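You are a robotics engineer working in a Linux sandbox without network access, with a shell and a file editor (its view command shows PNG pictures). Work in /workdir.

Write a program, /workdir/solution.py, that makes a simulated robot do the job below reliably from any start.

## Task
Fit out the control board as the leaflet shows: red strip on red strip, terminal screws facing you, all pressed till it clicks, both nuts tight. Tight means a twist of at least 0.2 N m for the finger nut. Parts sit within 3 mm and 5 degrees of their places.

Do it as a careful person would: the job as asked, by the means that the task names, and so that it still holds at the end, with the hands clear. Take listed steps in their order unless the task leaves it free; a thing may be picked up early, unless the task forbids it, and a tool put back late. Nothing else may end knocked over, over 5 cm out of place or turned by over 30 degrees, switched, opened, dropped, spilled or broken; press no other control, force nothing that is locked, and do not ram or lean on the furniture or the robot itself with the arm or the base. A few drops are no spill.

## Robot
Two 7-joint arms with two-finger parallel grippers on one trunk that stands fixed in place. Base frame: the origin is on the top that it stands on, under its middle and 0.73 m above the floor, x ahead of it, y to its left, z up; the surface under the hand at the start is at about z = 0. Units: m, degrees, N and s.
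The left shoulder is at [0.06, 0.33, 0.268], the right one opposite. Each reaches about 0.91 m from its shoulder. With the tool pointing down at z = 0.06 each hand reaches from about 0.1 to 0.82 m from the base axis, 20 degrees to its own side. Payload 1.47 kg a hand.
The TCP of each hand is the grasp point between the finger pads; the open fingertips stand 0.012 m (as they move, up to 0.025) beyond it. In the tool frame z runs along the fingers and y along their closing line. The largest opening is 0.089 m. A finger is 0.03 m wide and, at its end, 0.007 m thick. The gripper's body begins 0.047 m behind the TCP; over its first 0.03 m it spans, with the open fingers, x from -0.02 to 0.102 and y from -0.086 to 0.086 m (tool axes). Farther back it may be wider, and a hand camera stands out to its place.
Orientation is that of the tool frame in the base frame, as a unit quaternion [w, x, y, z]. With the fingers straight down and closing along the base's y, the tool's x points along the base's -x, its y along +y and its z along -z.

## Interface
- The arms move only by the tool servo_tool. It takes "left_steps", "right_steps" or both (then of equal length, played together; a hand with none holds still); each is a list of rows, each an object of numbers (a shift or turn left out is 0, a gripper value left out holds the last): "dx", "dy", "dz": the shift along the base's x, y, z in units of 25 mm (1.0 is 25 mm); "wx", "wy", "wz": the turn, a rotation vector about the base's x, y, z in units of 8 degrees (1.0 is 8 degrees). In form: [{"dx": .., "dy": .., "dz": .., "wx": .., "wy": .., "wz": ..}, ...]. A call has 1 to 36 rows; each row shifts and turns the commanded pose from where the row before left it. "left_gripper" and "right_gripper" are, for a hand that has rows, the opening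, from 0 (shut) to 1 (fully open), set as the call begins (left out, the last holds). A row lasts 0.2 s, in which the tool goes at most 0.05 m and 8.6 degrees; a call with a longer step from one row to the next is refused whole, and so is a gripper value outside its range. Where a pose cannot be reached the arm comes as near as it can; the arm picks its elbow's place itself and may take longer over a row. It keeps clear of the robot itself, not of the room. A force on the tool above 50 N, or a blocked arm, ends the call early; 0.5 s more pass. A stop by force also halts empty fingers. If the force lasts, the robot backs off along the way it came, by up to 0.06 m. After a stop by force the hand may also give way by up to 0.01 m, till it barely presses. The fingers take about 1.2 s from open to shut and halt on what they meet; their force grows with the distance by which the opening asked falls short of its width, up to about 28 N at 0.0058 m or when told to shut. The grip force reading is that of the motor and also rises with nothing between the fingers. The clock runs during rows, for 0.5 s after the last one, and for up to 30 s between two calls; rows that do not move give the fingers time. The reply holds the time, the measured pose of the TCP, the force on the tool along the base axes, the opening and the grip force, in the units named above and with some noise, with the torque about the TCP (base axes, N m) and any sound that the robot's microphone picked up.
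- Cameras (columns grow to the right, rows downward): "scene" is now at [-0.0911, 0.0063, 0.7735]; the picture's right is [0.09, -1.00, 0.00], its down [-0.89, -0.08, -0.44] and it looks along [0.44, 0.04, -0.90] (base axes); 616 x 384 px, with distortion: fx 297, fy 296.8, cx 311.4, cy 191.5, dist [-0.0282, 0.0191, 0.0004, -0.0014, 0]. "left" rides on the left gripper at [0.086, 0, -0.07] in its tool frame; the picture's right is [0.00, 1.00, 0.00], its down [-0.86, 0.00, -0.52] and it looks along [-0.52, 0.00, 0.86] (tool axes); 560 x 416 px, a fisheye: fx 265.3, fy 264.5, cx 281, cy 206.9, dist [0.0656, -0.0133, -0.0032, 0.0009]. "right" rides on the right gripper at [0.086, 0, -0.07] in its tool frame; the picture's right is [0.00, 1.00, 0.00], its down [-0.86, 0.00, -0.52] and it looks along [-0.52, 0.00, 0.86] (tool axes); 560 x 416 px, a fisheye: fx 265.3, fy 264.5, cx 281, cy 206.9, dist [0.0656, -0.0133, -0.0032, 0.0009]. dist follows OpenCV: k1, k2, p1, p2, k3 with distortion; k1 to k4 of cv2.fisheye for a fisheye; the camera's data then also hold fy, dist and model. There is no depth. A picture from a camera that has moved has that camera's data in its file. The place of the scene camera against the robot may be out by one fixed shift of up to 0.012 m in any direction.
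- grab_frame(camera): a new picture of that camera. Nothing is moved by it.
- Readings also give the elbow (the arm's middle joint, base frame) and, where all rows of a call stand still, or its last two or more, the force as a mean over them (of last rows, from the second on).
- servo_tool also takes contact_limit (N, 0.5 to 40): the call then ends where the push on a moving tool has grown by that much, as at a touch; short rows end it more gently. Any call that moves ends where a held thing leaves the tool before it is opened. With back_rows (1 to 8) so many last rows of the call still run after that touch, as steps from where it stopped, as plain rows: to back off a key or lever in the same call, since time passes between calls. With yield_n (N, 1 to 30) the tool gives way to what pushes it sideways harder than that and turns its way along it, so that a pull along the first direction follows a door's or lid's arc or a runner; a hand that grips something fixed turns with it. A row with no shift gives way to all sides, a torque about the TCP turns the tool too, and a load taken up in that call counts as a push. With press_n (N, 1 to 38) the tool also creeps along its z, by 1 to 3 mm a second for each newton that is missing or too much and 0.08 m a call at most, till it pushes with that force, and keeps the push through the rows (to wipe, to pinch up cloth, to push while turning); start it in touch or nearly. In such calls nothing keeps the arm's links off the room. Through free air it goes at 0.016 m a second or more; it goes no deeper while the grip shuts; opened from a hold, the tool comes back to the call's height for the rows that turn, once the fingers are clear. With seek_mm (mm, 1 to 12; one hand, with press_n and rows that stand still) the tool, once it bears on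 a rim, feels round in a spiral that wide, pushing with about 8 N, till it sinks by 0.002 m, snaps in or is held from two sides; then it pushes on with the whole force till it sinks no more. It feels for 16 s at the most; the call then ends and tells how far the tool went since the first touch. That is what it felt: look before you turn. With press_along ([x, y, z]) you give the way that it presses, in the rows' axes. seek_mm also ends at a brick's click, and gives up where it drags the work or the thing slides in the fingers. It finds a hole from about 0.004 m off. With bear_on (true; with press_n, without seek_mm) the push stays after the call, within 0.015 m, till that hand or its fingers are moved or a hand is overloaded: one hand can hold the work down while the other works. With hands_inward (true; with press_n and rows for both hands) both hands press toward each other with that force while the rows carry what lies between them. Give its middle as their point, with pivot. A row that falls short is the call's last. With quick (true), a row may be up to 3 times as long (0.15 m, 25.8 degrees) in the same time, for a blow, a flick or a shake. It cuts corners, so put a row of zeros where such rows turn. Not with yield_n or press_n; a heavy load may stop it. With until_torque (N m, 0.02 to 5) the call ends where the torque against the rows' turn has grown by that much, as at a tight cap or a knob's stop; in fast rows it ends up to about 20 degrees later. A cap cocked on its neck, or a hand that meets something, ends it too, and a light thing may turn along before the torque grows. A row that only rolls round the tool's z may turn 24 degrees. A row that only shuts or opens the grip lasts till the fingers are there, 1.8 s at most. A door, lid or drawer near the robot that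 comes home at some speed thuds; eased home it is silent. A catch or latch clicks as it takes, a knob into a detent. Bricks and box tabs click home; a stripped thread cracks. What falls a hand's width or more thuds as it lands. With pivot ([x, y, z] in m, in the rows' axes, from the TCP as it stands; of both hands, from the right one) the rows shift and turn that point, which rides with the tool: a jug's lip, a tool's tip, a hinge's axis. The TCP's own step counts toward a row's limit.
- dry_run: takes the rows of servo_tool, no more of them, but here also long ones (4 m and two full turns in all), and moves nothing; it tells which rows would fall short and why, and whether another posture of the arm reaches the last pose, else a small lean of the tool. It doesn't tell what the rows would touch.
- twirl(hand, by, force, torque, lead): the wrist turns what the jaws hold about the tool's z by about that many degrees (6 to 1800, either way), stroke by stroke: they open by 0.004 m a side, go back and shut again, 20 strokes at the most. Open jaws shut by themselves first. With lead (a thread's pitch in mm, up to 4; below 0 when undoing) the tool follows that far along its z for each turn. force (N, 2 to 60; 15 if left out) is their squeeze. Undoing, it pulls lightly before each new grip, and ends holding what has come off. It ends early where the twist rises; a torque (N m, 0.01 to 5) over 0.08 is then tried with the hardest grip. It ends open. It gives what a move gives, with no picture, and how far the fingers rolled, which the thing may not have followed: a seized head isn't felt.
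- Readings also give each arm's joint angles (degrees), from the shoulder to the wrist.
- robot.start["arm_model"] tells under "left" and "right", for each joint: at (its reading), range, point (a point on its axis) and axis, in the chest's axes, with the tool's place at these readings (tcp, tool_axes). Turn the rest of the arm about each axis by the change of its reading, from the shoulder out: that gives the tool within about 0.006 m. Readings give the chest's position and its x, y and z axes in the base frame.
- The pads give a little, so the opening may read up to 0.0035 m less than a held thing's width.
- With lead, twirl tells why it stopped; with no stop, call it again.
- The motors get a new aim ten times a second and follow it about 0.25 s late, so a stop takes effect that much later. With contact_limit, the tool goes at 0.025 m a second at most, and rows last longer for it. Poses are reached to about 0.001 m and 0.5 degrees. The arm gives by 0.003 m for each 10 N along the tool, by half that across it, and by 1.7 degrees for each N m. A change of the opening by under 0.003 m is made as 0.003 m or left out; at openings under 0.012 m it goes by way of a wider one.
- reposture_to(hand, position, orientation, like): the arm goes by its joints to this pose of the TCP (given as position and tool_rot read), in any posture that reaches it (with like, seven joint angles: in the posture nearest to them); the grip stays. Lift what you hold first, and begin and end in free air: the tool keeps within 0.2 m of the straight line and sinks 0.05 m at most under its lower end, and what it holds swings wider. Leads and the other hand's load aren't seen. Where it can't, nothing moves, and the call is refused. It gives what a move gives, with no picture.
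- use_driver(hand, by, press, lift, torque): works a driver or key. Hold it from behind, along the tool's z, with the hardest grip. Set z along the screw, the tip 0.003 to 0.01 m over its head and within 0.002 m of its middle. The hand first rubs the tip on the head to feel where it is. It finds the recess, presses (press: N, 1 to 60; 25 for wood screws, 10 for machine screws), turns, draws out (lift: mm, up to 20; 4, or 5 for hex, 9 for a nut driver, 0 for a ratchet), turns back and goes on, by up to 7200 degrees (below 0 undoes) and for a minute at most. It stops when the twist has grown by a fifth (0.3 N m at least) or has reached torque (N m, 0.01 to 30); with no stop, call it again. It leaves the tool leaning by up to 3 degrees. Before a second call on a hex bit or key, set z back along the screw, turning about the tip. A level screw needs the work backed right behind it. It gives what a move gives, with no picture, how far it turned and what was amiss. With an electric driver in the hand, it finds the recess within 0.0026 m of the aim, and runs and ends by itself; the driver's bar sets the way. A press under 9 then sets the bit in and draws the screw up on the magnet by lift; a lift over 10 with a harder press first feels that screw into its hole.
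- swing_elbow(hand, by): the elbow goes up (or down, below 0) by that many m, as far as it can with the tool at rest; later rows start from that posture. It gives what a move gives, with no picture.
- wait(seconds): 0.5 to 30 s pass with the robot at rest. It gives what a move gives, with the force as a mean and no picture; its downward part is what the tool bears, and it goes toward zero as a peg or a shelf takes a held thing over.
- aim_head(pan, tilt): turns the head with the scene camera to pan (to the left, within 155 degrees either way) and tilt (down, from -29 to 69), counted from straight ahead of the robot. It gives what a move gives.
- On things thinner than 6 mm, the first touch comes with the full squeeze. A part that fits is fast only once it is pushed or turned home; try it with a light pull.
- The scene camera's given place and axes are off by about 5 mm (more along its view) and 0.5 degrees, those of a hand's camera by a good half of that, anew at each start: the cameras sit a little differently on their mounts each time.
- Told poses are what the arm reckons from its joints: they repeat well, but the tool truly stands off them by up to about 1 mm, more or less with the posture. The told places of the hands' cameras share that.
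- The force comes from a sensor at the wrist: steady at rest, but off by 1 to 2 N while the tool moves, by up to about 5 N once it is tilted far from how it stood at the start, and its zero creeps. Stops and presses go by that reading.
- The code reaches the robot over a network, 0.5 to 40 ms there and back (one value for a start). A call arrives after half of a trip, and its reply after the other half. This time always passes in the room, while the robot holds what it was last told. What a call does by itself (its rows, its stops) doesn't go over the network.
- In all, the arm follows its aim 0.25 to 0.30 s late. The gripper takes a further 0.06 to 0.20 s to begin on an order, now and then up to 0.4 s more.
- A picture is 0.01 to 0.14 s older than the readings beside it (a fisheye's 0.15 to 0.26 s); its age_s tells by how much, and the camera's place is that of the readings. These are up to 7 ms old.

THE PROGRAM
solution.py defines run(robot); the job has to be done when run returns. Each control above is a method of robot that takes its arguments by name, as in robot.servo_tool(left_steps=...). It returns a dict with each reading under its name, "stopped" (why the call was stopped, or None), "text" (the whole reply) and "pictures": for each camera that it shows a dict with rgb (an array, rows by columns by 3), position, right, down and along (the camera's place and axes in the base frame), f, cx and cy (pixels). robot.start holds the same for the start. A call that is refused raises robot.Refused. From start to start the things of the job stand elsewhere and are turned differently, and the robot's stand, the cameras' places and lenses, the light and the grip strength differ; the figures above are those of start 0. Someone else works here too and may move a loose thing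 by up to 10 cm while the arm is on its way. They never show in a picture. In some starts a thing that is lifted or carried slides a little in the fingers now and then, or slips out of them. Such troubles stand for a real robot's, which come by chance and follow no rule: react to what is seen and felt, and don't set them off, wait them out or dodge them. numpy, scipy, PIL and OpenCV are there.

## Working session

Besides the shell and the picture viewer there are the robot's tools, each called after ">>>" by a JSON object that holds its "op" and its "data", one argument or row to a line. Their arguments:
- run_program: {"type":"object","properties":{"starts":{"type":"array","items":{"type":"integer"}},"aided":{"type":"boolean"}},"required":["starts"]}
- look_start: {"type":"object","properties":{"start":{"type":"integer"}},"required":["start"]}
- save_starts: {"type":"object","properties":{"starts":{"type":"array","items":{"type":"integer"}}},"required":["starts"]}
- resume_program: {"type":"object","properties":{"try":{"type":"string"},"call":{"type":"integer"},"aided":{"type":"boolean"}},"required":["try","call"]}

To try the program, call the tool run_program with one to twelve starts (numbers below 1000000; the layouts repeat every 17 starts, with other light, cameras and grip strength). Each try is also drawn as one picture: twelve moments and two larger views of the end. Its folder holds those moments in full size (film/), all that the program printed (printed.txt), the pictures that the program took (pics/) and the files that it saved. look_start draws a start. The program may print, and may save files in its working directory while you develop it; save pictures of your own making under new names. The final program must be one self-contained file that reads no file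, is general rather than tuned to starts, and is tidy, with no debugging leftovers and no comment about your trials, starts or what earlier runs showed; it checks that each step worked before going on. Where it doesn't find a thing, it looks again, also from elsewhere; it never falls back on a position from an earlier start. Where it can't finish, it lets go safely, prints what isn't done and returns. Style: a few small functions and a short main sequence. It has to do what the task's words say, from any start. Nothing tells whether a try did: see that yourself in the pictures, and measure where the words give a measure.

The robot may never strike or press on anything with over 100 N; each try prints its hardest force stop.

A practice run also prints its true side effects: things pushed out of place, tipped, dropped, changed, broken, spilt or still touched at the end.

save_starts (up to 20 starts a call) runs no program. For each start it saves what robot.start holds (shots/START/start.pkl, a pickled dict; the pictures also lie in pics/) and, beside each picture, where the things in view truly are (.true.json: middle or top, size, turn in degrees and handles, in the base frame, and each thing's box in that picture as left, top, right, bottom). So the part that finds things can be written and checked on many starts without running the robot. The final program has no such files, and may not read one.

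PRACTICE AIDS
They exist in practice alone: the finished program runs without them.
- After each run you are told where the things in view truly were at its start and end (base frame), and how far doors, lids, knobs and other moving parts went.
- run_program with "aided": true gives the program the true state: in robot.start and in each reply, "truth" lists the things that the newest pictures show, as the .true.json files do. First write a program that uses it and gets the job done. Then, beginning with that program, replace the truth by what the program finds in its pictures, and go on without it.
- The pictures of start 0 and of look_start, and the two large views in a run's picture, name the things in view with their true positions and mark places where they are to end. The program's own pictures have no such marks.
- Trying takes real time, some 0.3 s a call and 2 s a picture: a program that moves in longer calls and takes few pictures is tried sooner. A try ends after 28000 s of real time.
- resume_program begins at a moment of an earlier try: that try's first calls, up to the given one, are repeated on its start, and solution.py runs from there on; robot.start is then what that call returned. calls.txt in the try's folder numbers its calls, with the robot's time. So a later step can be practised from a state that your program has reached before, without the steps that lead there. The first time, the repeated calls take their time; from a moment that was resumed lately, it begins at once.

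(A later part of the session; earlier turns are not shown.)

```bash
cd /workdir/dev; cat src/c_view.py src/d_arm.py
```

```text
# ---------------------------------------------------------------- colours

WOOD = np.array([190.0, 150.0, 105.0])
PALETTE = {  # in a picture balanced on the wood: colour, least and most light, gloss, spread of the hue
    'wood': (WOOD, 0.3, 1.3, 0.25, 0.036),
    'blue': ((35, 80, 180), 0.15, 1.25, 0.6, 0.075),
    'gold': ((200, 135, 20), 0.2, 1.6, 0.25, 0.07),
    'yellow': ((235, 195, 25), 0.3, 1.3, 0.4, 0.06),
    'orange': ((215, 100, 20), 0.25, 1.25, 0.4, 0.06),
    'red': ((200, 35, 30), 0.12, 1.3, 0.7, 0.07),
    'green': ((62, 165, 78), 0.12, 1.3, 0.4, 0.085),
    'pcb': ((30, 80, 48), 0.3, 1.3, 0.9, 0.07),
    'purple': ((100, 65, 160), 0.25, 1.3, 0.6, 0.07),
    'black': ((45, 43, 41), 0.05, 1.9, 0, 0.07),
    'hole': ((24, 12, 8), 0.05, 2.5, 0, 0.2),
    'pin': ((170, 135, 55), 0.2, 1.8, 0.2, 0.09),
    'grey': ((188, 177, 162), 0.45, 1.2, 0, 0.04),
    'white': ((225, 215, 200), 0.65, 1.25, 0, 0.05),
    'metal': ((160, 153, 143), 0.3, 1.7, 0, 0.06),
}


@functools.lru_cache(maxsize=None)
def colour_table(material):
    """For every colour, in steps of four, how unlike the material it is (0 to 1)."""
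    colour, least, most, gloss, spread = PALETTE[material]

    def features(rgb):
        level = rgb.max(0) + 25
        return np.float32([(rgb[0] - rgb[1]) / level / spread, (rgb[1] - rgb[2]) / level / spread / 1.2,
                           np.log(level) / 0.2])

    colours = features(np.indices((64, 64, 64)).reshape(3, -1) * 4.0 + 2)
    apart = np.full(64 ** 3, np.inf, np.float32)
    for light, sheen in itertools.product(np.linspace(least ** 0.5, most ** 0.5, 8) ** 2, np.linspace(0, 1, 6)):
        pale = sheen * gloss * min(light, 1.1)
        shade = np.minimum(light * (np.array(colour) * (1 - pale) + max(*colour, 200) * pale), 255)
        apart = np.minimum(apart, ((colours - features(shade[:, None])) ** 2).sum(0) + 2 * sheen ** 2)
    return apart / (apart + 6)


def balance(rgb):
    """Channel gains that give the wood in a picture its usual colour."""
    pixels = rgb[::3, ::3].reshape(-1, 3).astype(float) + 1
    tone = np.log(pixels[:, :2] / pixels[:, 1:])
    usual = np.log(WOOD[:2] / WOOD[1:])
    for spread in (0.2, 0.12, 0.08):
        wooden = (norm(tone - usual, axis=1) < spread) & (pixels[:, 0] > 70)
        if wooden.sum() < 200:
            return np.ones(3)
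        usual = np.median(tone[wooden], 0)
    return WOOD / np.median(pixels[wooden], 0)


# ---------------------------------------------------------------- pictures and model fitting

PALM_ROW, LENS_CIRCLE, LENS_BLUR, EDGE_NOISE = 358, 290, 0.75, 12.0


class View:
    """A picture with its camera (x to the right, y down, z ahead) and the hand that carries it."""

    def __init__(self, picture, camera, tool=None, opening=0.0):
        self.rgb = (picture['rgb'] * balance(picture['rgb'])).astype(np.float32)
        self.camera, self.tool, self.opening = camera, tool, opening
        self.focal = np.array([picture['f'], picture['fy']])
        self.centre = np.array([picture['cx'], picture['cy']])
        self.fisheye, self.dist = picture['model'] == 'fisheye', picture['dist']
        self.framed, fingers = np.zeros((2, *self.rgb.shape[:2]), np.uint8)
        self.framed[2:PALM_ROW if self.fisheye else -2, 2:-2] = 1
        if self.fisheye:
            self.framed &= norm(np.dstack(np.indices(fingers.shape)[::-1]) - self.centre, axis=-1) < LENS_CIRCLE
            for solid in finger_shape(round(opening, 4)).solids:
                outline = self.pixels(carry(tool, solid.points(10 * MM)))
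                cv2.fillConvexPoly(fingers, cv2.convexHull(np.int32(outline + 0.5)), 1)
        self.clear = self.framed & ~grow(fingers, 7 if self.fisheye else 0)

    def pixels(self, points):
        x, y, z = np.moveaxis(carry(inv(self.camera), points), -1, 0)
        aside = np.hypot(x, y) + 1e-9
        ray = np.arctan2(aside, z) if self.fisheye else np.minimum(aside / np.maximum(z, 1e-6), 1.5)
        bent = ray * np.polyval([*self.dist[:4 if self.fisheye else 2][::-1], 1], ray * ray)
        return np.stack([x, y], -1) * (bent / aside)[..., None] * self.focal + self.centre

    def sample(self, points, past_fingers=True):
        """The colours at a grid of points, and where the picture holds them."""
        pixels = self.pixels(points).astype(np.float32)
        held = cv2.remap(self.clear if past_fingers else self.framed, pixels, None, cv2.INTER_NEAREST)
        return cv2.remap(self.rgb, pixels, None, cv2.INTER_CUBIC), held > 0


class Patch:
    """An undistorted square cut from a view round a point, seen square on to an axis or to the line of sight."""

    def __init__(self, view, point, radius, axis=None, pitch=0.0, past_fingers=True):
        self.view, self.point = view, np.asarray(point, float)
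        sight = self.point - view.camera[:3, 3]
        ahead = unit(sight) if axis is None else axis * np.sign(axis @ sight)
        right = unit(np.cross(np.cross(ahead, view.camera[:3, 0]), ahead))
        self.camera = pose(np.c_[right, np.cross(ahead, right), ahead], view.camera[:3, 3])
        self.size = int(2 * radius / max(pitch, norm(sight) / view.focal[0]))
        self.pitch = 2 * radius / self.size
        self.rgb, self.usable = view.sample(self.points(), past_fingers)
        self.shades = np.clip(self.rgb / 4, 0, 63).astype(np.int32) @ np.int32([64 * 64, 64, 1])

    def ticks(self, fine=1):
        """The slopes of the rays through the columns and through the rows."""
        steps = ((np.arange(self.size * fine) + 0.5) / fine - self.size / 2) * self.pitch
        x, y, z = carry(inv(self.camera), self.point)
        return np.float32((x + steps) / z), np.float32((y + steps) / z)

    def points(self):
        rays = np.dstack([*np.meshgrid(*self.ticks()), np.ones((self.size, self.size))])
        return carry(self.camera, rays * carry(inv(self.camera), self.point)[2])

    def unlike(self, material):
        return colour_table(material)[self.shades]

    def unexplained(self, items):
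        """How unlike each pixel is to the (shape, pose) pairs on the bare table."""
        return np.min([self.unlike(name) + ~grow(cover > 0, 2) * np.float32(0.2 if name == 'wood' else 1)
                       for name, cover in self.materials(items).items()], 0)

    def materials(self, items, fine=1):
        """For each material that (shape, pose) pairs would show, the share of each pixel that it covers."""
        names = np.array(['wood'] + [name for shape, _ in items for name in shape.materials])
        tints = self.render(items, fine)[0]
        return {name: cv2.resize(np.float32(names == name)[tints], (self.size,) * 2, interpolation=cv2.INTER_AREA)
                for name in set(names)}

    def render(self, items, fine=1):
        """The tint (0 for none) and the inverse depth that (shape, pose) pairs give each pixel."""
        columns, rows = self.ticks(fine)
        tints, nearness = np.zeros((len(rows),) * 2, np.int32), np.zeros((len(rows),) * 2, np.float32)
        first = 1
        for shape, placed in items:
            ahead = inv(self.camera) @ placed
            back = inv(ahead)
            for solid, tint in zip(shape.solids, shape.tints):
                corners = carry(ahead, solid.corners)
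                flat = corners[:, :2] / np.maximum(corners[:, 2:], 1e-4)
                (x0, y0), (x1, y1) = flat.min(0), flat.max(0)
                (left, right), (top, bottom) = columns.searchsorted((x0, x1)), rows.searchsorted((y0, y1))
                if left == right or top == bottom:
                    continue
                planes = solid.planes @ back
                front = planes[:, 3] > 0
                a, b, c = (planes[:, :3] / -(planes[:, 3:] + 1e-12)).T.astype(np.float32)[..., None, None]
                meet = (a * columns[left:right] + c) + b * rows[top:bottom, None]
                entries, window = meet[front], np.s_[top:bottom, left:right]
                entry = entries.min(0, initial=1e6)
                seen = (entry >= meet[~front].max(0)) & (entry > nearness[window]) & front.any()
                if seen.any():
                    nearness[window][seen] = entry[seen]
                    tints[window][seen] = first + tint[front][entries[:, seen].argmin(0)]
            first += len(shape.materials)
        return tints, nearness


def blur(image, sigma):
    return cv2.GaussianBlur(image, (0, 0), sigma).reshape(image.shape)


def grow(mask, pixels):
    return cv2.dilate(mask.astype(np.uint8), np.ones((2 * pixels + 1,) * 2, np.uint8)) > 0


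def compare(patch, scenes, sigma):
    """Least-squares terms for the edges of the first scene; each further scene is one step of a variable."""
    fine, size = (1 if sigma > 2 else 2 if patch.size > 130 else 3), patch.size

    def band(image, extra):
        soft = blur(image.astype(np.float32) * patch.usable[..., None], math.hypot(sigma, extra))
        return (soft - blur(soft, 2 + 2 * sigma)).reshape(size * size, -1)

    tints = [patch.render(scene, fine)[0] for scene in scenes]
    used, index = np.unique(tints[0], return_inverse=True)
    cell = np.arange(size * fine) // fine
    cover = np.bincount(((cell[:, None] * size + cell) * len(used) + index).ravel(), minlength=size * size * len(used))
    basis, seen = band(cover.reshape(size, size, -1) / fine ** 2, LENS_BLUR), band(patch.rgb, 0)
    clear = np.float32(~grow(~patch.usable, 2)).ravel()
    weight = clear
    for _ in range(2):
        solve = np.linalg.solve(basis.T @ (basis * weight[:, None]) + 0.01 * np.eye(len(used)), basis.T * weight)
        colours = solve @ seen
        error = seen - basis @ colours
        misfit = (error ** 2).sum(1) / EDGE_NOISE ** 2
        weight = clear / (1 + misfit)
    palette = np.tile(np.median(colours, 0), (max(t.max() for t in tints) + 1, 1)).astype(np.float32)
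    palette[used] = colours
    drawn = [band(cv2.resize(palette[t], (size, size), interpolation=cv2.INTER_AREA), LENS_BLUR) for t in tints]
    slopes = np.array([image - drawn[0] for image in drawn[1:]]).reshape(-1, size * size, 3)
    slopes = (slopes - basis @ (solve @ slopes)).reshape(-1, size * size * 3)
    weighted = slopes * np.repeat(weight, 3) / (EDGE_NOISE * 4 * sigma) ** 2
    gain = (clear * (np.log1p((seen ** 2).sum(1) / EDGE_NOISE ** 2) - np.log1p(misfit))).sum()
    return weighted @ slopes.T, weighted @ error.ravel(), gain


def fit(patches, scene, steps, leeway, sigmas):
    """Variables, starting from zero, at which scene(variables, view) matches the edges in the patches."""
    steps, values = np.asarray(steps, float), np.zeros(len(steps))
    for sigma in sigmas:
        for _ in range(5):
            steps = -steps
            moves = np.diag(steps * sigma)
            terms = [compare(patch, [scene(values + move, patch.view) for move in (0 * steps, *moves)], sigma)
                     for patch in patches]
            curvature, slope, gain = (sum(term) for term in zip(*terms))
            prior = moves / leeway
            update = 1.3 * np.linalg.solve(curvature + prior @ prior, slope - prior @ (values / leeway))
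            values = values + moves @ update
            if np.abs(update).max() < 0.4:
                break
    return values, gain


def refine(patches, items, pivot, leeway, sigmas=(2.1, 1.2, 0.7), fixed=()):
    """The motion that brings (shape, pose) pairs onto their edges; leeway (mm, degrees) is in the pivot's frame."""
    free = np.flatnonzero(leeway)
    step = min(patch.pitch for patch in patches) / MM * 0.7
    steps = np.repeat([step, math.degrees(step * MM / min(items[0][0].radius, patches[0].size * step * MM))], 3)

    def motion(values):
        return pivot @ nudge(np.bincount(free, values, 6)) @ inv(pivot)

    values, gain = fit(patches, lambda values, view: [(shape, motion(values) @ at) for shape, at in items] + list(fixed),
                       steps[free], np.array(leeway, float)[free], sigmas)
    return motion(values), gain


def search(patch, shape, poses, background=(), slide=0.0):
    """Slides each pose over the patch by colour. Gives (score, match, pose), the best first: the score is the area
    (mm2) that the shape explains better than the background, the match how well it and its surroundings look."""
    plain, room = patch.unexplained(background), patch.size // 4
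    costs = {name: patch.unlike(name) for name in set(shape.materials)}
    merits = {name: plain - cost for name, cost in costs.items()}
    costs['rim'] = 2 * np.maximum(plain - 0.4, 0)
    merits['rim'] = -costs['rim'] / 2
    costs, merits = ({name: np.pad(np.float32(image * patch.usable), room) for name, image in images.items()}
                     for images in (costs, merits))
    usable, found = np.pad(patch.usable, room), []
    for placed in poses:
        covers = patch.materials([(shape, placed)], 2)
        body = covers.pop('wood') < 1
        if not body.any():
            continue
        covers['rim'] = np.float32(grow(body, 1 + round(3 * MM / patch.pitch)) & ~grow(body, 1))
        left, top, width, height = cv2.boundingRect(np.uint8(covers['rim'] + body))
        covers = {name: cover[top:top + height, left:left + width] for name, cover in covers.items() if cover.any()}
        scores = sum(cv2.matchTemplate(merits[name], cover, cv2.TM_CCORR) for name, cover in covers.items())
        moves = (np.indices(scores.shape)[::-1].transpose(1, 2, 0) - [left + room, top + room]) * patch.pitch
        row, column = np.unravel_index(np.argmax(scores - 1e9 * (norm(moves, axis=-1) > slide + 1e-6)), scores.shape)
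        window = np.s_[row:row + height, column:column + width]
        area = sum((cover * usable[window]).sum() for name, cover in covers.items() if name != 'rim')
        wrong = sum((cover * costs[name][window]).sum() for name, cover in covers.items())
        found.append((scores[row, column] * (patch.pitch / MM) ** 2, (area - wrong) / (area + 1),
                      shift(*patch.camera[:3, :2] @ moves[row, column]) @ placed))
    return sorted(found, key=lambda entry: -entry[0])


# ---------------------------------------------------------------- what stands on the table

class Trouble(Exception):
    """A step didn't work out; the message says how."""


class Terrain:
    """Height maps of the known and of the strange things, and a map of where loose things lie, in cells of 1 mm."""
    CORNER, CELLS = np.array([-0.15, -0.85]), (1000, 1700)
    LOOSE_HEIGHT, TALLEST, SLOPE = 0.028, 0.29, 3.2

    def __init__(self):
        self.strange = np.zeros(self.CELLS, np.float32)
        self.loose = np.zeros(self.CELLS, bool)
        self.set_known([])

    def cells(self, points):
        return tuple(np.clip(np.rint((points[..., axis] - self.CORNER[axis]) / MM).astype(int), 0, size - 1)
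                     for axis, size in enumerate(self.CELLS))

    def beyond(self, x):
        return np.indices(self.CELLS, np.int16)[0] > (x - self.CORNER[0]) / MM

    def layer(self, items):
        """The height map of (shape, pose) pairs."""
        heights = np.zeros(self.CELLS, np.float32)
< truncated lines 289-311 >
...9):
        """The least height of the points over what stands within a margin (2 or 9 mm) of them."""
        return (points[..., 2] - self.grown[margin][self.cells(points)]).min(-1)

    def crowding(self, points):
        """How many of the points may be inside loose things."""
        return np.count_nonzero(self.loose[self.cells(points)] & (points[:, 2] < self.LOOSE_HEIGHT))


# ---------------------------------------------------------------- the arms

LINKS = [(0, 0, 0), (0, 0, 0.293), (0.0525, 0, 0), (-0.0775, 0, 0.3425), (0, 0, 0), (-0.076, 0, 0), (0, 0, 0.247)]
EASY_LOW, EASY_HIGH = np.array([-130, -75, -1, 50, -110, 15, -168]), np.array([130, 85, 1, 176, 110, 135, 168])


def awkwardness(joints):
    return (((2 * joints - EASY_LOW - EASY_HIGH) / (EASY_HIGH - EASY_LOW)) ** 4).sum() * 1.3 + max(joints[0] - 55, 0) / 15


class Link:
    """The robot's controls, with the latest readings."""

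    def __init__(self, robot):
        self.robot, self.readings = robot, robot.start
        self.clicks = 0  # how many the microphone has picked up

    def call(self, control, **arguments):
        try:
            self.readings = getattr(self.robot, control)(**arguments)
        except self.robot.Refused as refusal:
            raise Trouble(f'{control} was refused: {refusal}') from refusal
        self.clicks += any(line.startswith('heard') and ('snap' in line or 'click' in line)
                           for line in self.readings['text'].splitlines())
        return self.readings

    def picture(self, camera):
        picture = self.robot.grab_frame(camera=camera)['pictures'][camera]
        axes = Rotation.from_matrix(np.c_[picture['right'], picture['down'], picture['along']]).as_matrix()
        return picture, pose(axes, picture['position'])


class Arm:
    def __init__(self, link, side, terrain):
        self.link, self.side, self.terrain = link, side, terrain
        self.sign = 1 if side == 'right' else -1
        self.shoulder = np.array([0.06, -0.33 * self.sign, 0.268])
        self.home = pointing_down((0.27, -0.58 * self.sign, 0.33), -50 * self.sign)
        self.parked = self.posture(self.home)
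        self.eye = CAMERA_MOUNT  # the camera's pose in the tool frame
        self.aim = self.tool  # the pose last commanded
        self.other, self.busy = None, False
        self.load = None  # the kind of part in the fingers and its pose in the tool frame
        self.lying = None  # a pose in which that part can be put down

    def reading(self, name):
        return np.array(self.link.readings[f'{self.side}_{name}'], float)

    @property
    def tool(self):
        return pose(Rotation.from_quat(np.roll(self.reading('tool_rot'), -1)).as_matrix(), self.reading('position'))

    @property
    def joints(self):
        return self.reading('joint angles')

    @property
    def opening(self):
        return float(self.reading('opening'))

    @property
    def fingers(self):
        return finger_shape(round(self.opening, 4)), self.tool

    @property
    def held(self):
        kind, grip = self.load
        return Part(kind, self.tool @ grip)

    def check_load(self):
        if self.opening < 2 * MM:
            raise Trouble(f'the {self.load[0].name} has left the {self.side} hand')

    def look(self):
        picture, camera = self.link.picture(self.side)
        tool = pose((camera @ inv(CAMERA_MOUNT))[:3, :3], self.reading('position'))
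        return View(picture, tool @ self.eye, tool, self.opening)

    # --- kinematics

    def chain(self, joints):
        """The tool's pose and the places of the joints."""
        frame, places = shift(*self.shoulder), []
        for number, (angle, link) in enumerate(zip(joints, LINKS)):
            frame = frame @ turn(Y if number % 2 else Z * self.sign, angle) @ shift(*link)
            places.append(frame[:3, 3])
        return frame @ HALF_TURN, places

    def posture(self, tool):
        """The elbow-up joint angles for a tool pose, or None where they would be awkward."""
        along = tool[:3, 2]
        wrist = tool[:3, 3] - 0.247 * along - self.shoulder
        upper, lower = math.hypot(0.293, 0.0525), math.hypot(0.3425, 0.0775)
        forearm = unit(wrist)
        for _ in range(30):
            aside = unit(forearm - along * (forearm @ along))
            target = wrist - 0.076 * aside
            span = min(max(norm(target), 0.1), upper + lower - 0.005)
            swing = math.atan2(target[1], target[0])
            lift = (math.acos(target[2] / norm(target)) - math.atan2(0.0525, 0.293)
                    - math.acos((upper ** 2 + span ** 2 - lower ** 2) / (2 * upper * span)))
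            bend = (math.pi + math.atan2(0.0525, 0.293) + math.atan2(0.0775, 0.3425)
                    - math.acos((upper ** 2 + lower ** 2 - span ** 2) / (2 * upper * lower)))
            before, slope = forearm, lift + bend
            forearm = np.array([math.sin(slope) * math.cos(swing), math.sin(slope) * math.sin(swing), math.cos(slope)])
            if norm(forearm - before) < 1e-3:
                break
        hinge, wrist_hinge = np.array([-math.sin(swing), math.cos(swing), 0]), np.cross(forearm, along)
        roll = math.atan2(np.cross(hinge, wrist_hinge) @ forearm, hinge @ wrist_hinge)
        spin = math.atan2(np.cross(aside, tool[:3, 0]) @ along, aside @ tool[:3, 0])
        joints = np.degrees([swing * self.sign, lift, 0, bend, roll * self.sign,
                             math.acos(np.clip(forearm @ along, -1, 1)), spin * self.sign])
        reached = norm(forearm - before) < 1e-3 and span == norm(target)
        return joints if reached and (joints >= EASY_LOW).all() and (joints <= EASY_HIGH).all() else None

    def strain(self, tool):
        """How awkward it is to hold the palm and the links at a pose; infinite where that can't be done."""
        joints = self.posture(tool)
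        if (joints is None or self.terrain.clearance(self.bulk(joints)) < 0.004
                or self.gap_to(joints, self.other.parked) < 0.005):
            return math.inf
        return awkwardness(joints)

    def effort(self, joints):
        """How awkward a posture is, and how far from the present one."""
        return awkwardness(joints) + min(np.abs(joints - self.joints).max() / 60, 1)

    def balls(self, joints):
        """Balls (x, y, z, radius) that enclose the links and the hand."""
        tool, places = self.chain(joints)
        line = [self.shoulder * [1, 1, 0.3], self.shoulder, places[2], places[3], places[5], carry(tool, -0.12 * Z)]
        links = np.vstack([np.linspace(a, b, 4, endpoint=False) for a, b in zip(line, line[1:])])
        hand = carry(tool, [(0, -0.035, -0.09), (0, 0.035, -0.09), (0.075, 0, -0.08), (0, -0.03, -0.035),
                            (0, 0.03, -0.035), (0, 0, 0.012)])
        return np.vstack([np.c_[links, np.repeat([0.06, 0.075, 0.065, 0.055, 0.05], 4)],
                          np.c_[hand, [0.05, 0.05, 0.04, 0.03, 0.03, 0.03]]])

    def bulk(self, joints):
        """Points on the palm, the wrist and the forearm."""
        balls = self.balls(joints)[10:20]
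        balls = balls[norm((balls[:, :3] - self.shoulder)[:, :2], axis=1) > 0.14]
        shell = unit(np.array([step for step in itertools.product((-1, 0, 1), (-1, 0, 1), (-1, 0)) if any(step)], float))
        return np.vstack([carry(self.chain(joints)[0], PALM_POINTS),
                          (balls[:, None, :3] + balls[:, None, 3:] * shell).reshape(-1, 3)])

    def gap_to(self, joints, other_joints):
        mine, theirs = self.balls(joints), self.other.balls(other_joints)
        return (norm(mine[:, None, :3] - theirs[:, :3], axis=-1) - mine[:, 3:] - theirs[:, 3]).min()

    def can_pass(self, joints):
        """Whether the arm, with its fingers and load, stays well clear of the table's things in this posture."""
        tool = self.chain(joints)[0]
        points = carry(tool, finger_points(round(self.opening, 3))[::3])
        if self.load:
            kind, grip = self.load
            points = np.vstack([points, carry(tool @ grip, kind.points[::7])])
        bulk = self.bulk(joints)
        return (min(points[:, 2].min(), bulk[:, 2].min()) > Terrain.LOOSE_HEIGHT + 0.005
                and self.terrain.clearance(points) > 0.008 and self.terrain.clearance(bulk) > 0.004)

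    # --- motion

    def servo(self, rows, opening=None, **options):
        if opening is not None:
            options[f'{self.side}_gripper'] = float(np.clip(opening / FULL_OPENING, 0, 1))
        return self.link.call('servo_tool', **{f'{self.side}_steps': rows}, **options)

    def move(self, goal, step, settle=0, **options):
        """Plays a straight line from the commanded pose, which the tool follows only to within a millimetre."""
        move = goal[:3, 3] - self.aim[:3, 3]
        spin = self.aim[:3, :3] @ offset(self.aim, goal)[3:]
        count = min(math.ceil(max(norm(move) / step, norm(spin) / 7, 1)), 32)
        row = dict(zip(('dx', 'dy', 'dz', 'wx', 'wy', 'wz'), np.r_[move / 0.025, spin / 8] / count))
        stopped = self.servo([row] * count + [{}] * settle, **options)['stopped']
        self.aim = goal if not stopped and is_near(self.tool, goal, 1.8) else self.tool
        return stopped

    def glide(self, goal, settle=2, step=0.03, **options):
        """A straight move through free air."""
        stopped = self.move(goal, step, settle, **options)
        if not stopped and not is_near(self.tool, goal, 1.8):
            stopped = self.move(goal, step, settle)
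        if stopped or not is_near(self.tool, goal, 5):
            raise Trouble(f'the {self.side} hand fell short: {stopped or "out of reach"}')

    def feel_to(self, goal, limit=4.0, step=0.004):
        """A slow straight move that ends at a touch; tells how far (m) it stayed short."""
        self.move(goal, step, 1, contact_limit=limit)
        return norm(self.tool[:3, 3] - goal[:3, 3])

    def press(self, force, rows=6):
        """Pushes along the fingers and gives way to the sides."""
        self.servo([{}] * rows, press_n=force, yield_n=1)
        self.aim = self.tool

    def set_opening(self, opening):
        self.servo([{}], opening)

    def route(self, start, joints, goal):
        """The lowest clear way: straight up, across by the joints, straight down. Gives the two corners."""
        def between(one, other):
            return np.linspace(one, other, 2 + int(np.abs(other - one).max() / 4))

        end, others = self.posture(goal), self.other.joints
        if end is None or self.gap_to(end, others) < 0:
            return None
        least_gap = min(self.gap_to(joints, others) - MM, 0)
        for rise in (0, 0.015, 0.03, 0.05, 0.08, 0.12, 0.18, 0.25, 0.32):
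            level = min(start[2, 3], goal[2, 3]) + rise
            up, over = (shift(z=max(level - corner[2, 3], 0)) @ corner for corner in (start, goal))
            first, last = joints if level <= start[2, 3] else self.posture(up), self.posture(over)
            if first is not None and last is not None and all(map(self.can_pass, between(first, last))) and all(
                    self.gap_to(passing, others) > least_gap
                    for leg in ((joints, first), (first, last), (last, end)) for passing in between(*leg)):
                return up, over
        return None

    def routes(self, goal):
        """Ways to a pose, the direct one if there is one, else over a stop high in front of the shoulder."""
        direct = self.route(self.tool, self.joints, goal)
        if direct:
            return [(*direct, goal)]
        for across in (0, 0.15, -0.15):
            stop = pointing_down(self.shoulder + (0.27, across * self.sign, 0.06), 0)
            there, onward = self.route(self.tool, self.joints, stop), self.route(stop, self.posture(stop), goal)
            if there and onward:
                return [(*there, stop), (*onward, goal)]
        return None

    def travel(self, goal, settle=2, opening=None):
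        """Goes to a pose in free air, round whatever is in the way; the other hand makes room if it may."""
        ways = self.routes(goal)
        if not self.other.busy and (not ways or self.gap_to(self.posture(goal), self.other.joints) < 0.06):
            with self.keeping_still(), contextlib.suppress(Trouble):
                self.other.park()
            ways = self.routes(goal)
        if not ways:
            raise Trouble(f'the {self.side} hand finds no clear way')
        for up, over, end in ways:
            if up[2, 3] > self.tool[2, 3] + MM:
                self.glide(up, settle=0)
            if np.abs(self.posture(over) - self.joints).max() > 12:
                self.swing_to(over, self.posture(over))
            elif over[2, 3] > end[2, 3] + MM:
                self.glide(over, settle=0)
            if end is not goal and over[2, 3] > end[2, 3] + MM:
                self.glide(end, settle=0)
        if settle or opening is not None or not is_near(self.tool, goal, 2):
            self.glide(goal, settle, opening=opening)

    def swing_to(self, goal, joints):
        """Goes by the joints, in legs that keep near a straight line; in short straight lines where that is refused."""
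        path = np.linspace(self.joints, joints, 2 + int(np.abs(joints - self.joints).max() / 8))
        poses = np.array([self.chain(posture)[0] for posture in path])
        places, middle = poses[:, :3, 3], len(path) // 2
        if (norm(places - np.linspace(*places[[0, -1]], len(path)), axis=1).max() > 0.18
                or places[:, 2].min() < places[[0, -1], 2].min() - 0.04):
            self.swing_to(poses[middle], path[middle])
            return self.swing_to(goal, joints)
        try:
            stopped = self.link.call('reposture_to', hand=self.side, position=goal[:3, 3].tolist(), like=joints.tolist(),
                                     orientation=np.roll(Rotation.from_matrix(goal[:3, :3]).as_quat(), 1).tolist())['stopped']
        except Trouble:
            for stop in (*poses[1:-1], goal):
                self.glide(stop, settle=0)
        else:
            self.aim = self.tool if stopped else goal
            if stopped:
                raise Trouble(f'the {self.side} hand was stopped: {stopped}')

    def park(self):
        if not is_near(self.tool, self.home, 10):
            self.travel(self.home, settle=0)

    @contextlib.contextmanager
    def keeping_still(self):
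        """Keeps the other hand from sending this one out of its way."""
        before, self.busy = self.busy, True
        try:
            yield
        finally:
            self.busy = before

    @contextlib.contextmanager
    def retreating(self, refuge, opening):
        """Takes the hand back to a pose in free air should a step at close quarters go wrong."""
        try:
            yield
        except Trouble:
            if not self.load:
                self.set_opening(max(opening, self.opening + 0.004))
            self.move(refuge, 0.004, 2)
            raise
```

```bash
cd /workdir/dev; sed -n 15,50p src/d_arm.py; cat src/e_bench.py src/f_find.py
```

```text
        self.strange = np.zeros(self.CELLS, np.float32)
        self.loose = np.zeros(self.CELLS, bool)
        self.set_known([])

    def cells(self, points):
        return tuple(np.clip(np.rint((points[..., axis] - self.CORNER[axis]) / MM).astype(int), 0, size - 1)
                     for axis, size in enumerate(self.CELLS))

    def beyond(self, x):
        return np.indices(self.CELLS, np.int16)[0] > (x - self.CORNER[0]) / MM

    def layer(self, items):
        """The height map of (shape, pose) pairs."""
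        heights = np.zeros(self.CELLS, np.float32)
        solids = (carry(placed, solid.corners) for shape, placed in items for solid in shape.solids)
        for corners in sorted(solids, key=lambda corners: corners[:, 2].max()):
            outline = cv2.convexHull(np.int32(self.cells(corners)[::-1]).T.copy())
            cv2.fillConvexPoly(heights, outline, float(corners[:, 2].max()))
        return heights

    def set_known(self, items):
        self.known = self.layer([(ROBOT_BASE, pose()), *items])
        self.update()

    def set_strange(self, covered):
        """Takes what covers these cells to rise from its front edge as steeply as a standing leaflet."""
        rows = np.arange(self.CELLS[0], dtype=np.float32)[:, None]
        behind = cv2.dilate(rows - np.maximum.accumulate(rows * ~covered), np.ones((1, 25), np.uint8)) * MM
        self.strange = np.minimum(behind * self.SLOPE + 0.015, self.TALLEST) * covered
        self.update()

    def update(self):
        self.heights = np.maximum(self.known, self.strange)
        self.grown = {margin: cv2.dilate(self.heights, cv2.getStructuringElement(cv2.MORPH_ELLIPSE, (2 * margin + 1,) * 2))
                      for margin in (2, 9)}



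# ---------------------------------------------------------------- getting to know the table

SURVEY = [(0.30, -0.10, 10, 28), (0.33, -0.40, 0, 18), (0.22, -0.09, 115, 15), (0.24, -0.52, -110, 15),
          (0.33, -0.22, -75, 10)]  # x, y, camera side and pitch of the right hand; the left one mirrors them


class Bench:
    """The two arms and what is known of the table."""

    def __init__(self, robot):
        self.link, self.terrain = Link(robot), Terrain()
        self.arms = left, right = [Arm(self.link, side, self.terrain) for side in ('left', 'right')]
        left.other, right.other = right, left
        self.board = None
        self.fitted = []   # (shape, pose in the board's frame) of the board and of what has been fitted
        self.scenery = []  # (shape, pose) of other things that are known
        self.views = []    # the latest pictures of the whole table
        self.visited = []  # points at which these pictures are out of date, or have been followed up
        self.parts = []    # loose parts that have been seen from close by
        self.misses = []   # tool poses at which a grasp has failed
        self.chance = np.random.default_rng(0)

    @property
    def assembly(self):
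        return [(shape, self.board @ placed) for shape, placed in self.fitted]

    @property
    def fixed(self):
        return self.assembly + self.scenery

    def redraw(self):
        self.terrain.set_known(self.fixed)

    def scene_view(self):
        return View(*self.link.picture('scene'))


def unfold(bench):
    """Lifts both hands over everything on the table and parks them at the sides."""
    for arm in bench.arms:
        x, y, z = arm.tool[:3, 3]
        arm.glide(shift(z=max(0.34 - z, 0)) @ arm.tool, settle=0)
    for arm in sorted(bench.arms, key=lambda arm: arm.sign * arm.tool[1, 3]):
        arm.travel(arm.home, settle=0)


def spot_board(bench):
    for pan, tilt in ((0, 60), (12, 50), (-12, 50)):
        bench.link.call('aim_head', pan=pan, tilt=tilt)
        view = bench.scene_view()
        middle = np.array([0.32, 0, 0.01])
        _, match, placed = search(Patch(view, middle, 0.36, Z, 0.003), BOARD,
                                      [shift(*middle[:2]) @ turn(Z, yaw) for yaw in range(-32, 33, 8)], slide=0.3)[0]
        if match > 0.4:
            return refine([Patch(view, placed[:3, 3], 0.15)], [(BOARD, placed)], placed, (20, 20, 0, 0, 0, 10))[0] @ placed
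    raise Trouble('the board is nowhere to be seen')


def survey(bench, stray=0.0):
    """Pictures of the whole table from above; the viewpoints stray from the usual ones by some share."""
    bench.views, bench.visited, bench.parts = [], [], []
    for arm in bench.arms:
        arm.other.park()
        for viewpoint in SURVEY:
            x, y, side, pitch = viewpoint + stray * bench.chance.uniform(-1, 1, 4) * (0.05, 0.06, 40, 12)
            with contextlib.suppress(Trouble):
                arm.travel(pointing_down((x, y * arm.sign, 0.25 - 0.05 * stray), side * arm.sign, pitch))
                bench.views.append(arm.look())


def board_views(bench, arm):
    """Pictures of the board from all round."""
    arm.other.park()
    views = []
    for side in np.array([120, 60, 0, -60, -120]) * arm.sign + bearing(bench.board[:3, 3] - arm.shoulder):
        for height in (0.11, 0.15, 0.2):
            goal = pointing_down(bench.board[:3, 3] + height * Z, side) @ shift(-0.05)
            if arm.strain(goal) < math.inf and arm.routes(goal):
                arm.travel(goal, settle=3)
                views.append(arm.look())
                break
    return views


def calibrate(views, board):
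    """The hand camera's true place on the tool, and the board's pose, from pictures of the board."""
    spotted = [search(Patch(view, board[:3, 3], 0.14, Z, 0.0015), BOARD, [board], slide=0.03)[0][2] for view in views]
    board = pose(board[:3, :3], np.median(spotted, 0)[:3, 3])

    def placed(values):
        return board @ nudge([values[0], values[1], 0, 0, 0, values[2]])

    def scene(values, view):
        return [(BOARD, view.tool @ inv(nudge(values[3:])) @ inv(view.tool) @ placed(values))]

    values, _ = fit([Patch(view, carry(board, 0.015 * Z), 0.115, pitch=0.0009) for view in views], scene,
                    (0.5, 0.5, 0.4, 0.5, 0.5, 0.8, 0.3, 0.3, 0.3), np.array([10, 10, 5, 3, 3, 3, 1, 1, 1]),
                    (2.1, 1.2, 0.7))
    return nudge(values[3:]) @ CAMERA_MOUNT, placed(values)


def overview(view):
    """The table as one picture shows it, seen from above, without what is only glimpsed at a low angle."""
    x, y, height = view.camera[:3, 3]
    patch = Patch(view, (x, y, 0.004), 1.5 * height, Z, max(height / 170, MM))
    patch.usable &= norm(patch.points()[..., :2] - (x, y), axis=-1) < 1.6 * height
    return patch


def least_over(terrain, patches, images):
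    """For each cell of the terrain, the least value that any of the patches has there (2 where none sees it)."""
    least = np.full(terrain.CELLS, 2, np.float32)
    for patch, image in zip(patches, images):
        corners = (patch.points()[(0, 0, -1), (0, -1, 0), :2] - terrain.CORNER)[:, ::-1] / MM
        warp = cv2.getAffineTransform(np.float32([(0, 0), (1, 0), (0, 1)]) * (patch.size - 1), np.float32(corners))
        least = np.minimum(least, cv2.warpAffine(np.where(patch.usable, image, np.float32(2)), warp,
                                                 terrain.CELLS[::-1], flags=cv2.INTER_NEAREST, borderValue=2))
    return least


def map_strange(bench):
    """Enters whatever is large and not wood, such as the leaflets, in the terrain."""
    terrain, patches = bench.terrain, [overview(view) for view in bench.views]
    evidence = [blur(patch.unlike('wood') - np.minimum(np.minimum(patch.unlike('metal'), patch.unlike('black')), 0.5), 2)
                for patch in patches]
    covered = (least_over(terrain, patches, evidence) > 0) & ~grow(terrain.known > 0, 6)
    covered[:terrain.cells(0.2 * X)[0]] = False
    covered = ~grow(~grow(covered, 2), 2)
    terrain.set_strange(covered & grow(~grow(~covered, 30), 38))


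def map_loose(bench, views, besides=()):
    """Notes where the pictures show loose things, other than the given (shape, pose) pairs."""
    patches = [overview(view) for view in views]
    least = least_over(bench.terrain, patches, [blur(patch.unexplained([*bench.fixed, *besides]), 1) for patch in patches])
    bench.terrain.loose = np.where(least < 2, grow((least > 0.4) & (least < 2), 1), bench.terrain.loose)


def patches_at(views, point, radius, count, axis=None, pitch=0.0):
    """Patches round a point from the nearest few of the views that show it whole."""
    views = sorted(views, key=lambda view: norm((view.camera[:3, 3] - point) * (1.6, 1.6, 1)))
    shown = (view for view in views if view.sample(point + np.mgrid[-1:2, -1:2, :1].T[0] * radius / 3)[1].all())
    return [Patch(view, point, radius, axis, pitch) for view in itertools.islice(shown, count)]


def find_tray(bench):
    near = carry(bench.board, (0, -0.2, 0))
    patches = patches_at(bench.views, near, 0.2, 3, Z, 0.002)
    poses = [pose(bench.board[:3, :3], near) @ turn(Z, yaw) for yaw in range(-30, 31, 6)]
    _, match, placed = max((search(patch, TRAY, poses, bench.fixed, 0.12)[0] for patch in patches), key=lambda e: e[0])
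    if match > 0.5:
        patches = patches_at(bench.views, placed[:3, 3], 0.09, 3)
        bench.scenery = [(TRAY, refine(patches, [(TRAY, placed)], placed, (10, 10, 0, 0, 0, 10))[0] @ placed)]
        bench.redraw()


def prepare(bench):
    """Finds the board, calibrates both hand cameras on it and maps the table."""
    terrain = bench.terrain
    terrain.set_strange(terrain.beyond(0.39))
    unfold(bench)
    bench.board, bench.fitted = spot_board(bench), [(BOARD, pose())]
    terrain.set_strange(terrain.beyond(bench.board[0, 3] + 0.14))
    bench.redraw()
    for arm in bench.arms:
        arm.eye, bench.board = calibrate(board_views(bench, arm), bench.board)
    bench.redraw()
    survey(bench)
    find_tray(bench)
    map_strange(bench)
    map_loose(bench, bench.views)


# ---------------------------------------------------------------- finding the parts

def poses_at(bench, kind, point, rests, step):
    """The ways in which a part may lie round a point."""
    ground = np.median(bench.terrain.known[bench.terrain.cells(point + np.mgrid[-2:3, -2:3, :1].T * 0.005)])
    return [shift(*point[:2], ground) @ kind.resting(rest, yaw) for rest in rests
            for yaw in range(0, 360 // (len(kind.twins) if rest[2, 2] ** 2 > 0.99 else 1), step)]


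def glimpses(bench, kind):
    """Points, not yet visited, at which the part's colour stands out, the plainest first."""
    found = []
    for patch in map(overview, bench.views):
        merit = np.maximum(patch.unexplained(bench.fixed) - patch.unlike(kind.colour), 0) * patch.usable
        merit = blur(merit, min(kind.shape.radius, 0.06) / 3.5 / patch.pitch)
        peaks = (merit == cv2.dilate(merit, np.ones((9, 9), np.uint8))) & (merit > 0.08)
        found += zip(merit[peaks], patch.points()[peaks])
    points = []
    for _, point in sorted(found, key=lambda entry: -entry[0]):
        in_reach = 0 < point[0] < 0.66 and abs(point[1]) < 0.62
        if (in_reach and bench.terrain.heights[bench.terrain.cells(point)] < 0.04
                and is_apart(point, points, kind.shape.radius * 0.9) and is_apart(point, bench.visited, 0.016)):
            points.append(point)
    return points


def is_apart(point, others, distance):
    return all(norm((point - other)[:2]) > distance for other in others)


def leads(bench, kind, thorough):
    """Points at which the pictures of the table seem to show a part, the likeliest first."""
    found, radius = [], kind.shape.radius
    for point in glimpses(bench, kind)[:25]:
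        poses = poses_at(bench, kind, point, kind.rests[:None if thorough else 2], 10 if kind is BRIDGE else 30)
        results = [search(patch, kind.shape, poses, bench.fixed, radius * 0.7)[0]
                   for patch in patches_at(bench.views, point, radius * 1.7 + 0.008, 2, Z, radius / 16)]
        if results:
            score, match = np.mean([result[:2] for result in results], 0)
            if score > (10 if thorough else 25) and match > (0.25 if thorough else 0.45):
                found.append((match, Part(kind, results[0][2]).middle))
    return [point for _, point in sorted(found, key=lambda entry: -entry[0])]


def close_view(bench, point, radius):
    """A picture of what lies at a point, from as near as a hand can easily get."""
    options = []
    for arm, distance, side, pitch in itertools.product(bench.arms, (0.06, 0.09, 0.13, 0.2), range(0, 360, 30),
                                                        (0, 20, -20, 40)):
        tool = pointing_down(point, side, pitch) @ shift(-0.035, 0, -max(distance, radius * 1.2))
        joints = arm.posture(tool)
        if joints is not None:
            options.append((arm.effort(joints) + 30 * distance + abs(pitch) / 40 + bench.chance.random() / 2,
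                            arm, tool, joints))
    for _, arm, tool, joints in sorted(options, key=lambda option: option[0]):
        sight = np.linspace(point + 0.012 * Z, (tool @ arm.eye)[:3, 3], 30)[3:]
        if arm.can_pass(joints) and bench.terrain.clearance(sight, 2) > 0:
            with contextlib.suppress(Trouble):
                arm.travel(tool, opening=FULL_OPENING)
                return arm.look()
    raise Trouble('no hand gets near enough to look')


def guesses_at(bench, view, point, wanted):
    """The likeliest readings of what lies at a point, among the parts whose colour shows there."""
    radius = max(wanted.shape.radius, 0.018)
    patch, core = (Patch(view, point, size, Z, radius / 22) for size in (radius * 1.8, radius * 0.9))
    found = [(search(patch, kind.shape, poses_at(bench, kind, point, [rest], 5 if kind is BRIDGE else 20),
                     bench.fixed, radius * 0.55)[0], kind)
             for kind in KINDS for rest in kind.rests
             if kind is wanted or BRIDGE not in (kind, wanted) and np.mean(core.unlike(kind.colour) < 0.3) > 0.02]
    return [Part(kind, placed) for (_, _, placed), kind in sorted(found, key=lambda entry: -entry[0][0])[:4]]


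def identify(bench, views, guesses):
    """Fits each guess to the pictures. Gives those that match the latest one, the best first."""
    point, radius = guesses[0].middle, max(guesses[0].kind.shape.radius * 1.1, 0.024)
    patches = [Patch(view, point, radius, pitch=radius / 90) for view in views]
    leeway = (3, 3, 0.5, 2, 2, 10) if len(views) == 1 else (3, 3, 1.5, 5, 5, 10)
    found = []
    for guess in guesses:
        motion, gain = refine(patches, [guess.item], shift(*guess.middle), leeway, fixed=bench.fixed)
        scores, matches = zip(*(search(patch, guess.kind.shape, [motion @ guess.pose], bench.fixed)[0][:2]
                                for patch in patches))
        if matches[-1] > 0.35 and scores[-1] > 15:
            found.append((sum(scores) + 0.5 * gain * (patches[0].pitch / MM) ** 2, Part(guess.kind, motion @ guess.pose)))
    return [part for _, part in sorted(found, key=lambda entry: -entry[0])]


def find(bench, kind):
    """Looks for a loose part, over the whole table again if need be. Gives a close picture and its readings."""
    for sweep in range(4):
        if sweep or not bench.views:
            survey(bench, stray=min(sweep / 2, 1))
            map_loose(bench, bench.views)
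        known, tried = [part.middle for part in bench.parts if part.kind is kind], []
        for point in itertools.chain(known, (point for thorough in (False, True)[:1 + (sweep > 0)]
                                             for point in leads(bench, kind, thorough)[:4])):
            if is_apart(point, tried, 0.012):
                tried.append(point)
                view = close_view(bench, point, kind.shape.radius)
                guesses = identify(bench, [view], guesses_at(bench, view, point, kind))
                note_part(bench, point, guesses[:1])
                if guesses and guesses[0].kind is kind:
                    return view, guesses
    raise Trouble(f'no loose {kind.name} is to be found')


def note_part(bench, point, parts):
    """Replaces what was known of a point by the parts that lie there now."""
    points = [point, *(part.middle for part in parts)]
    bench.visited += points
    bench.parts = [*parts, *(part for part in bench.parts if is_apart(part.middle, points, 0.012))]
```

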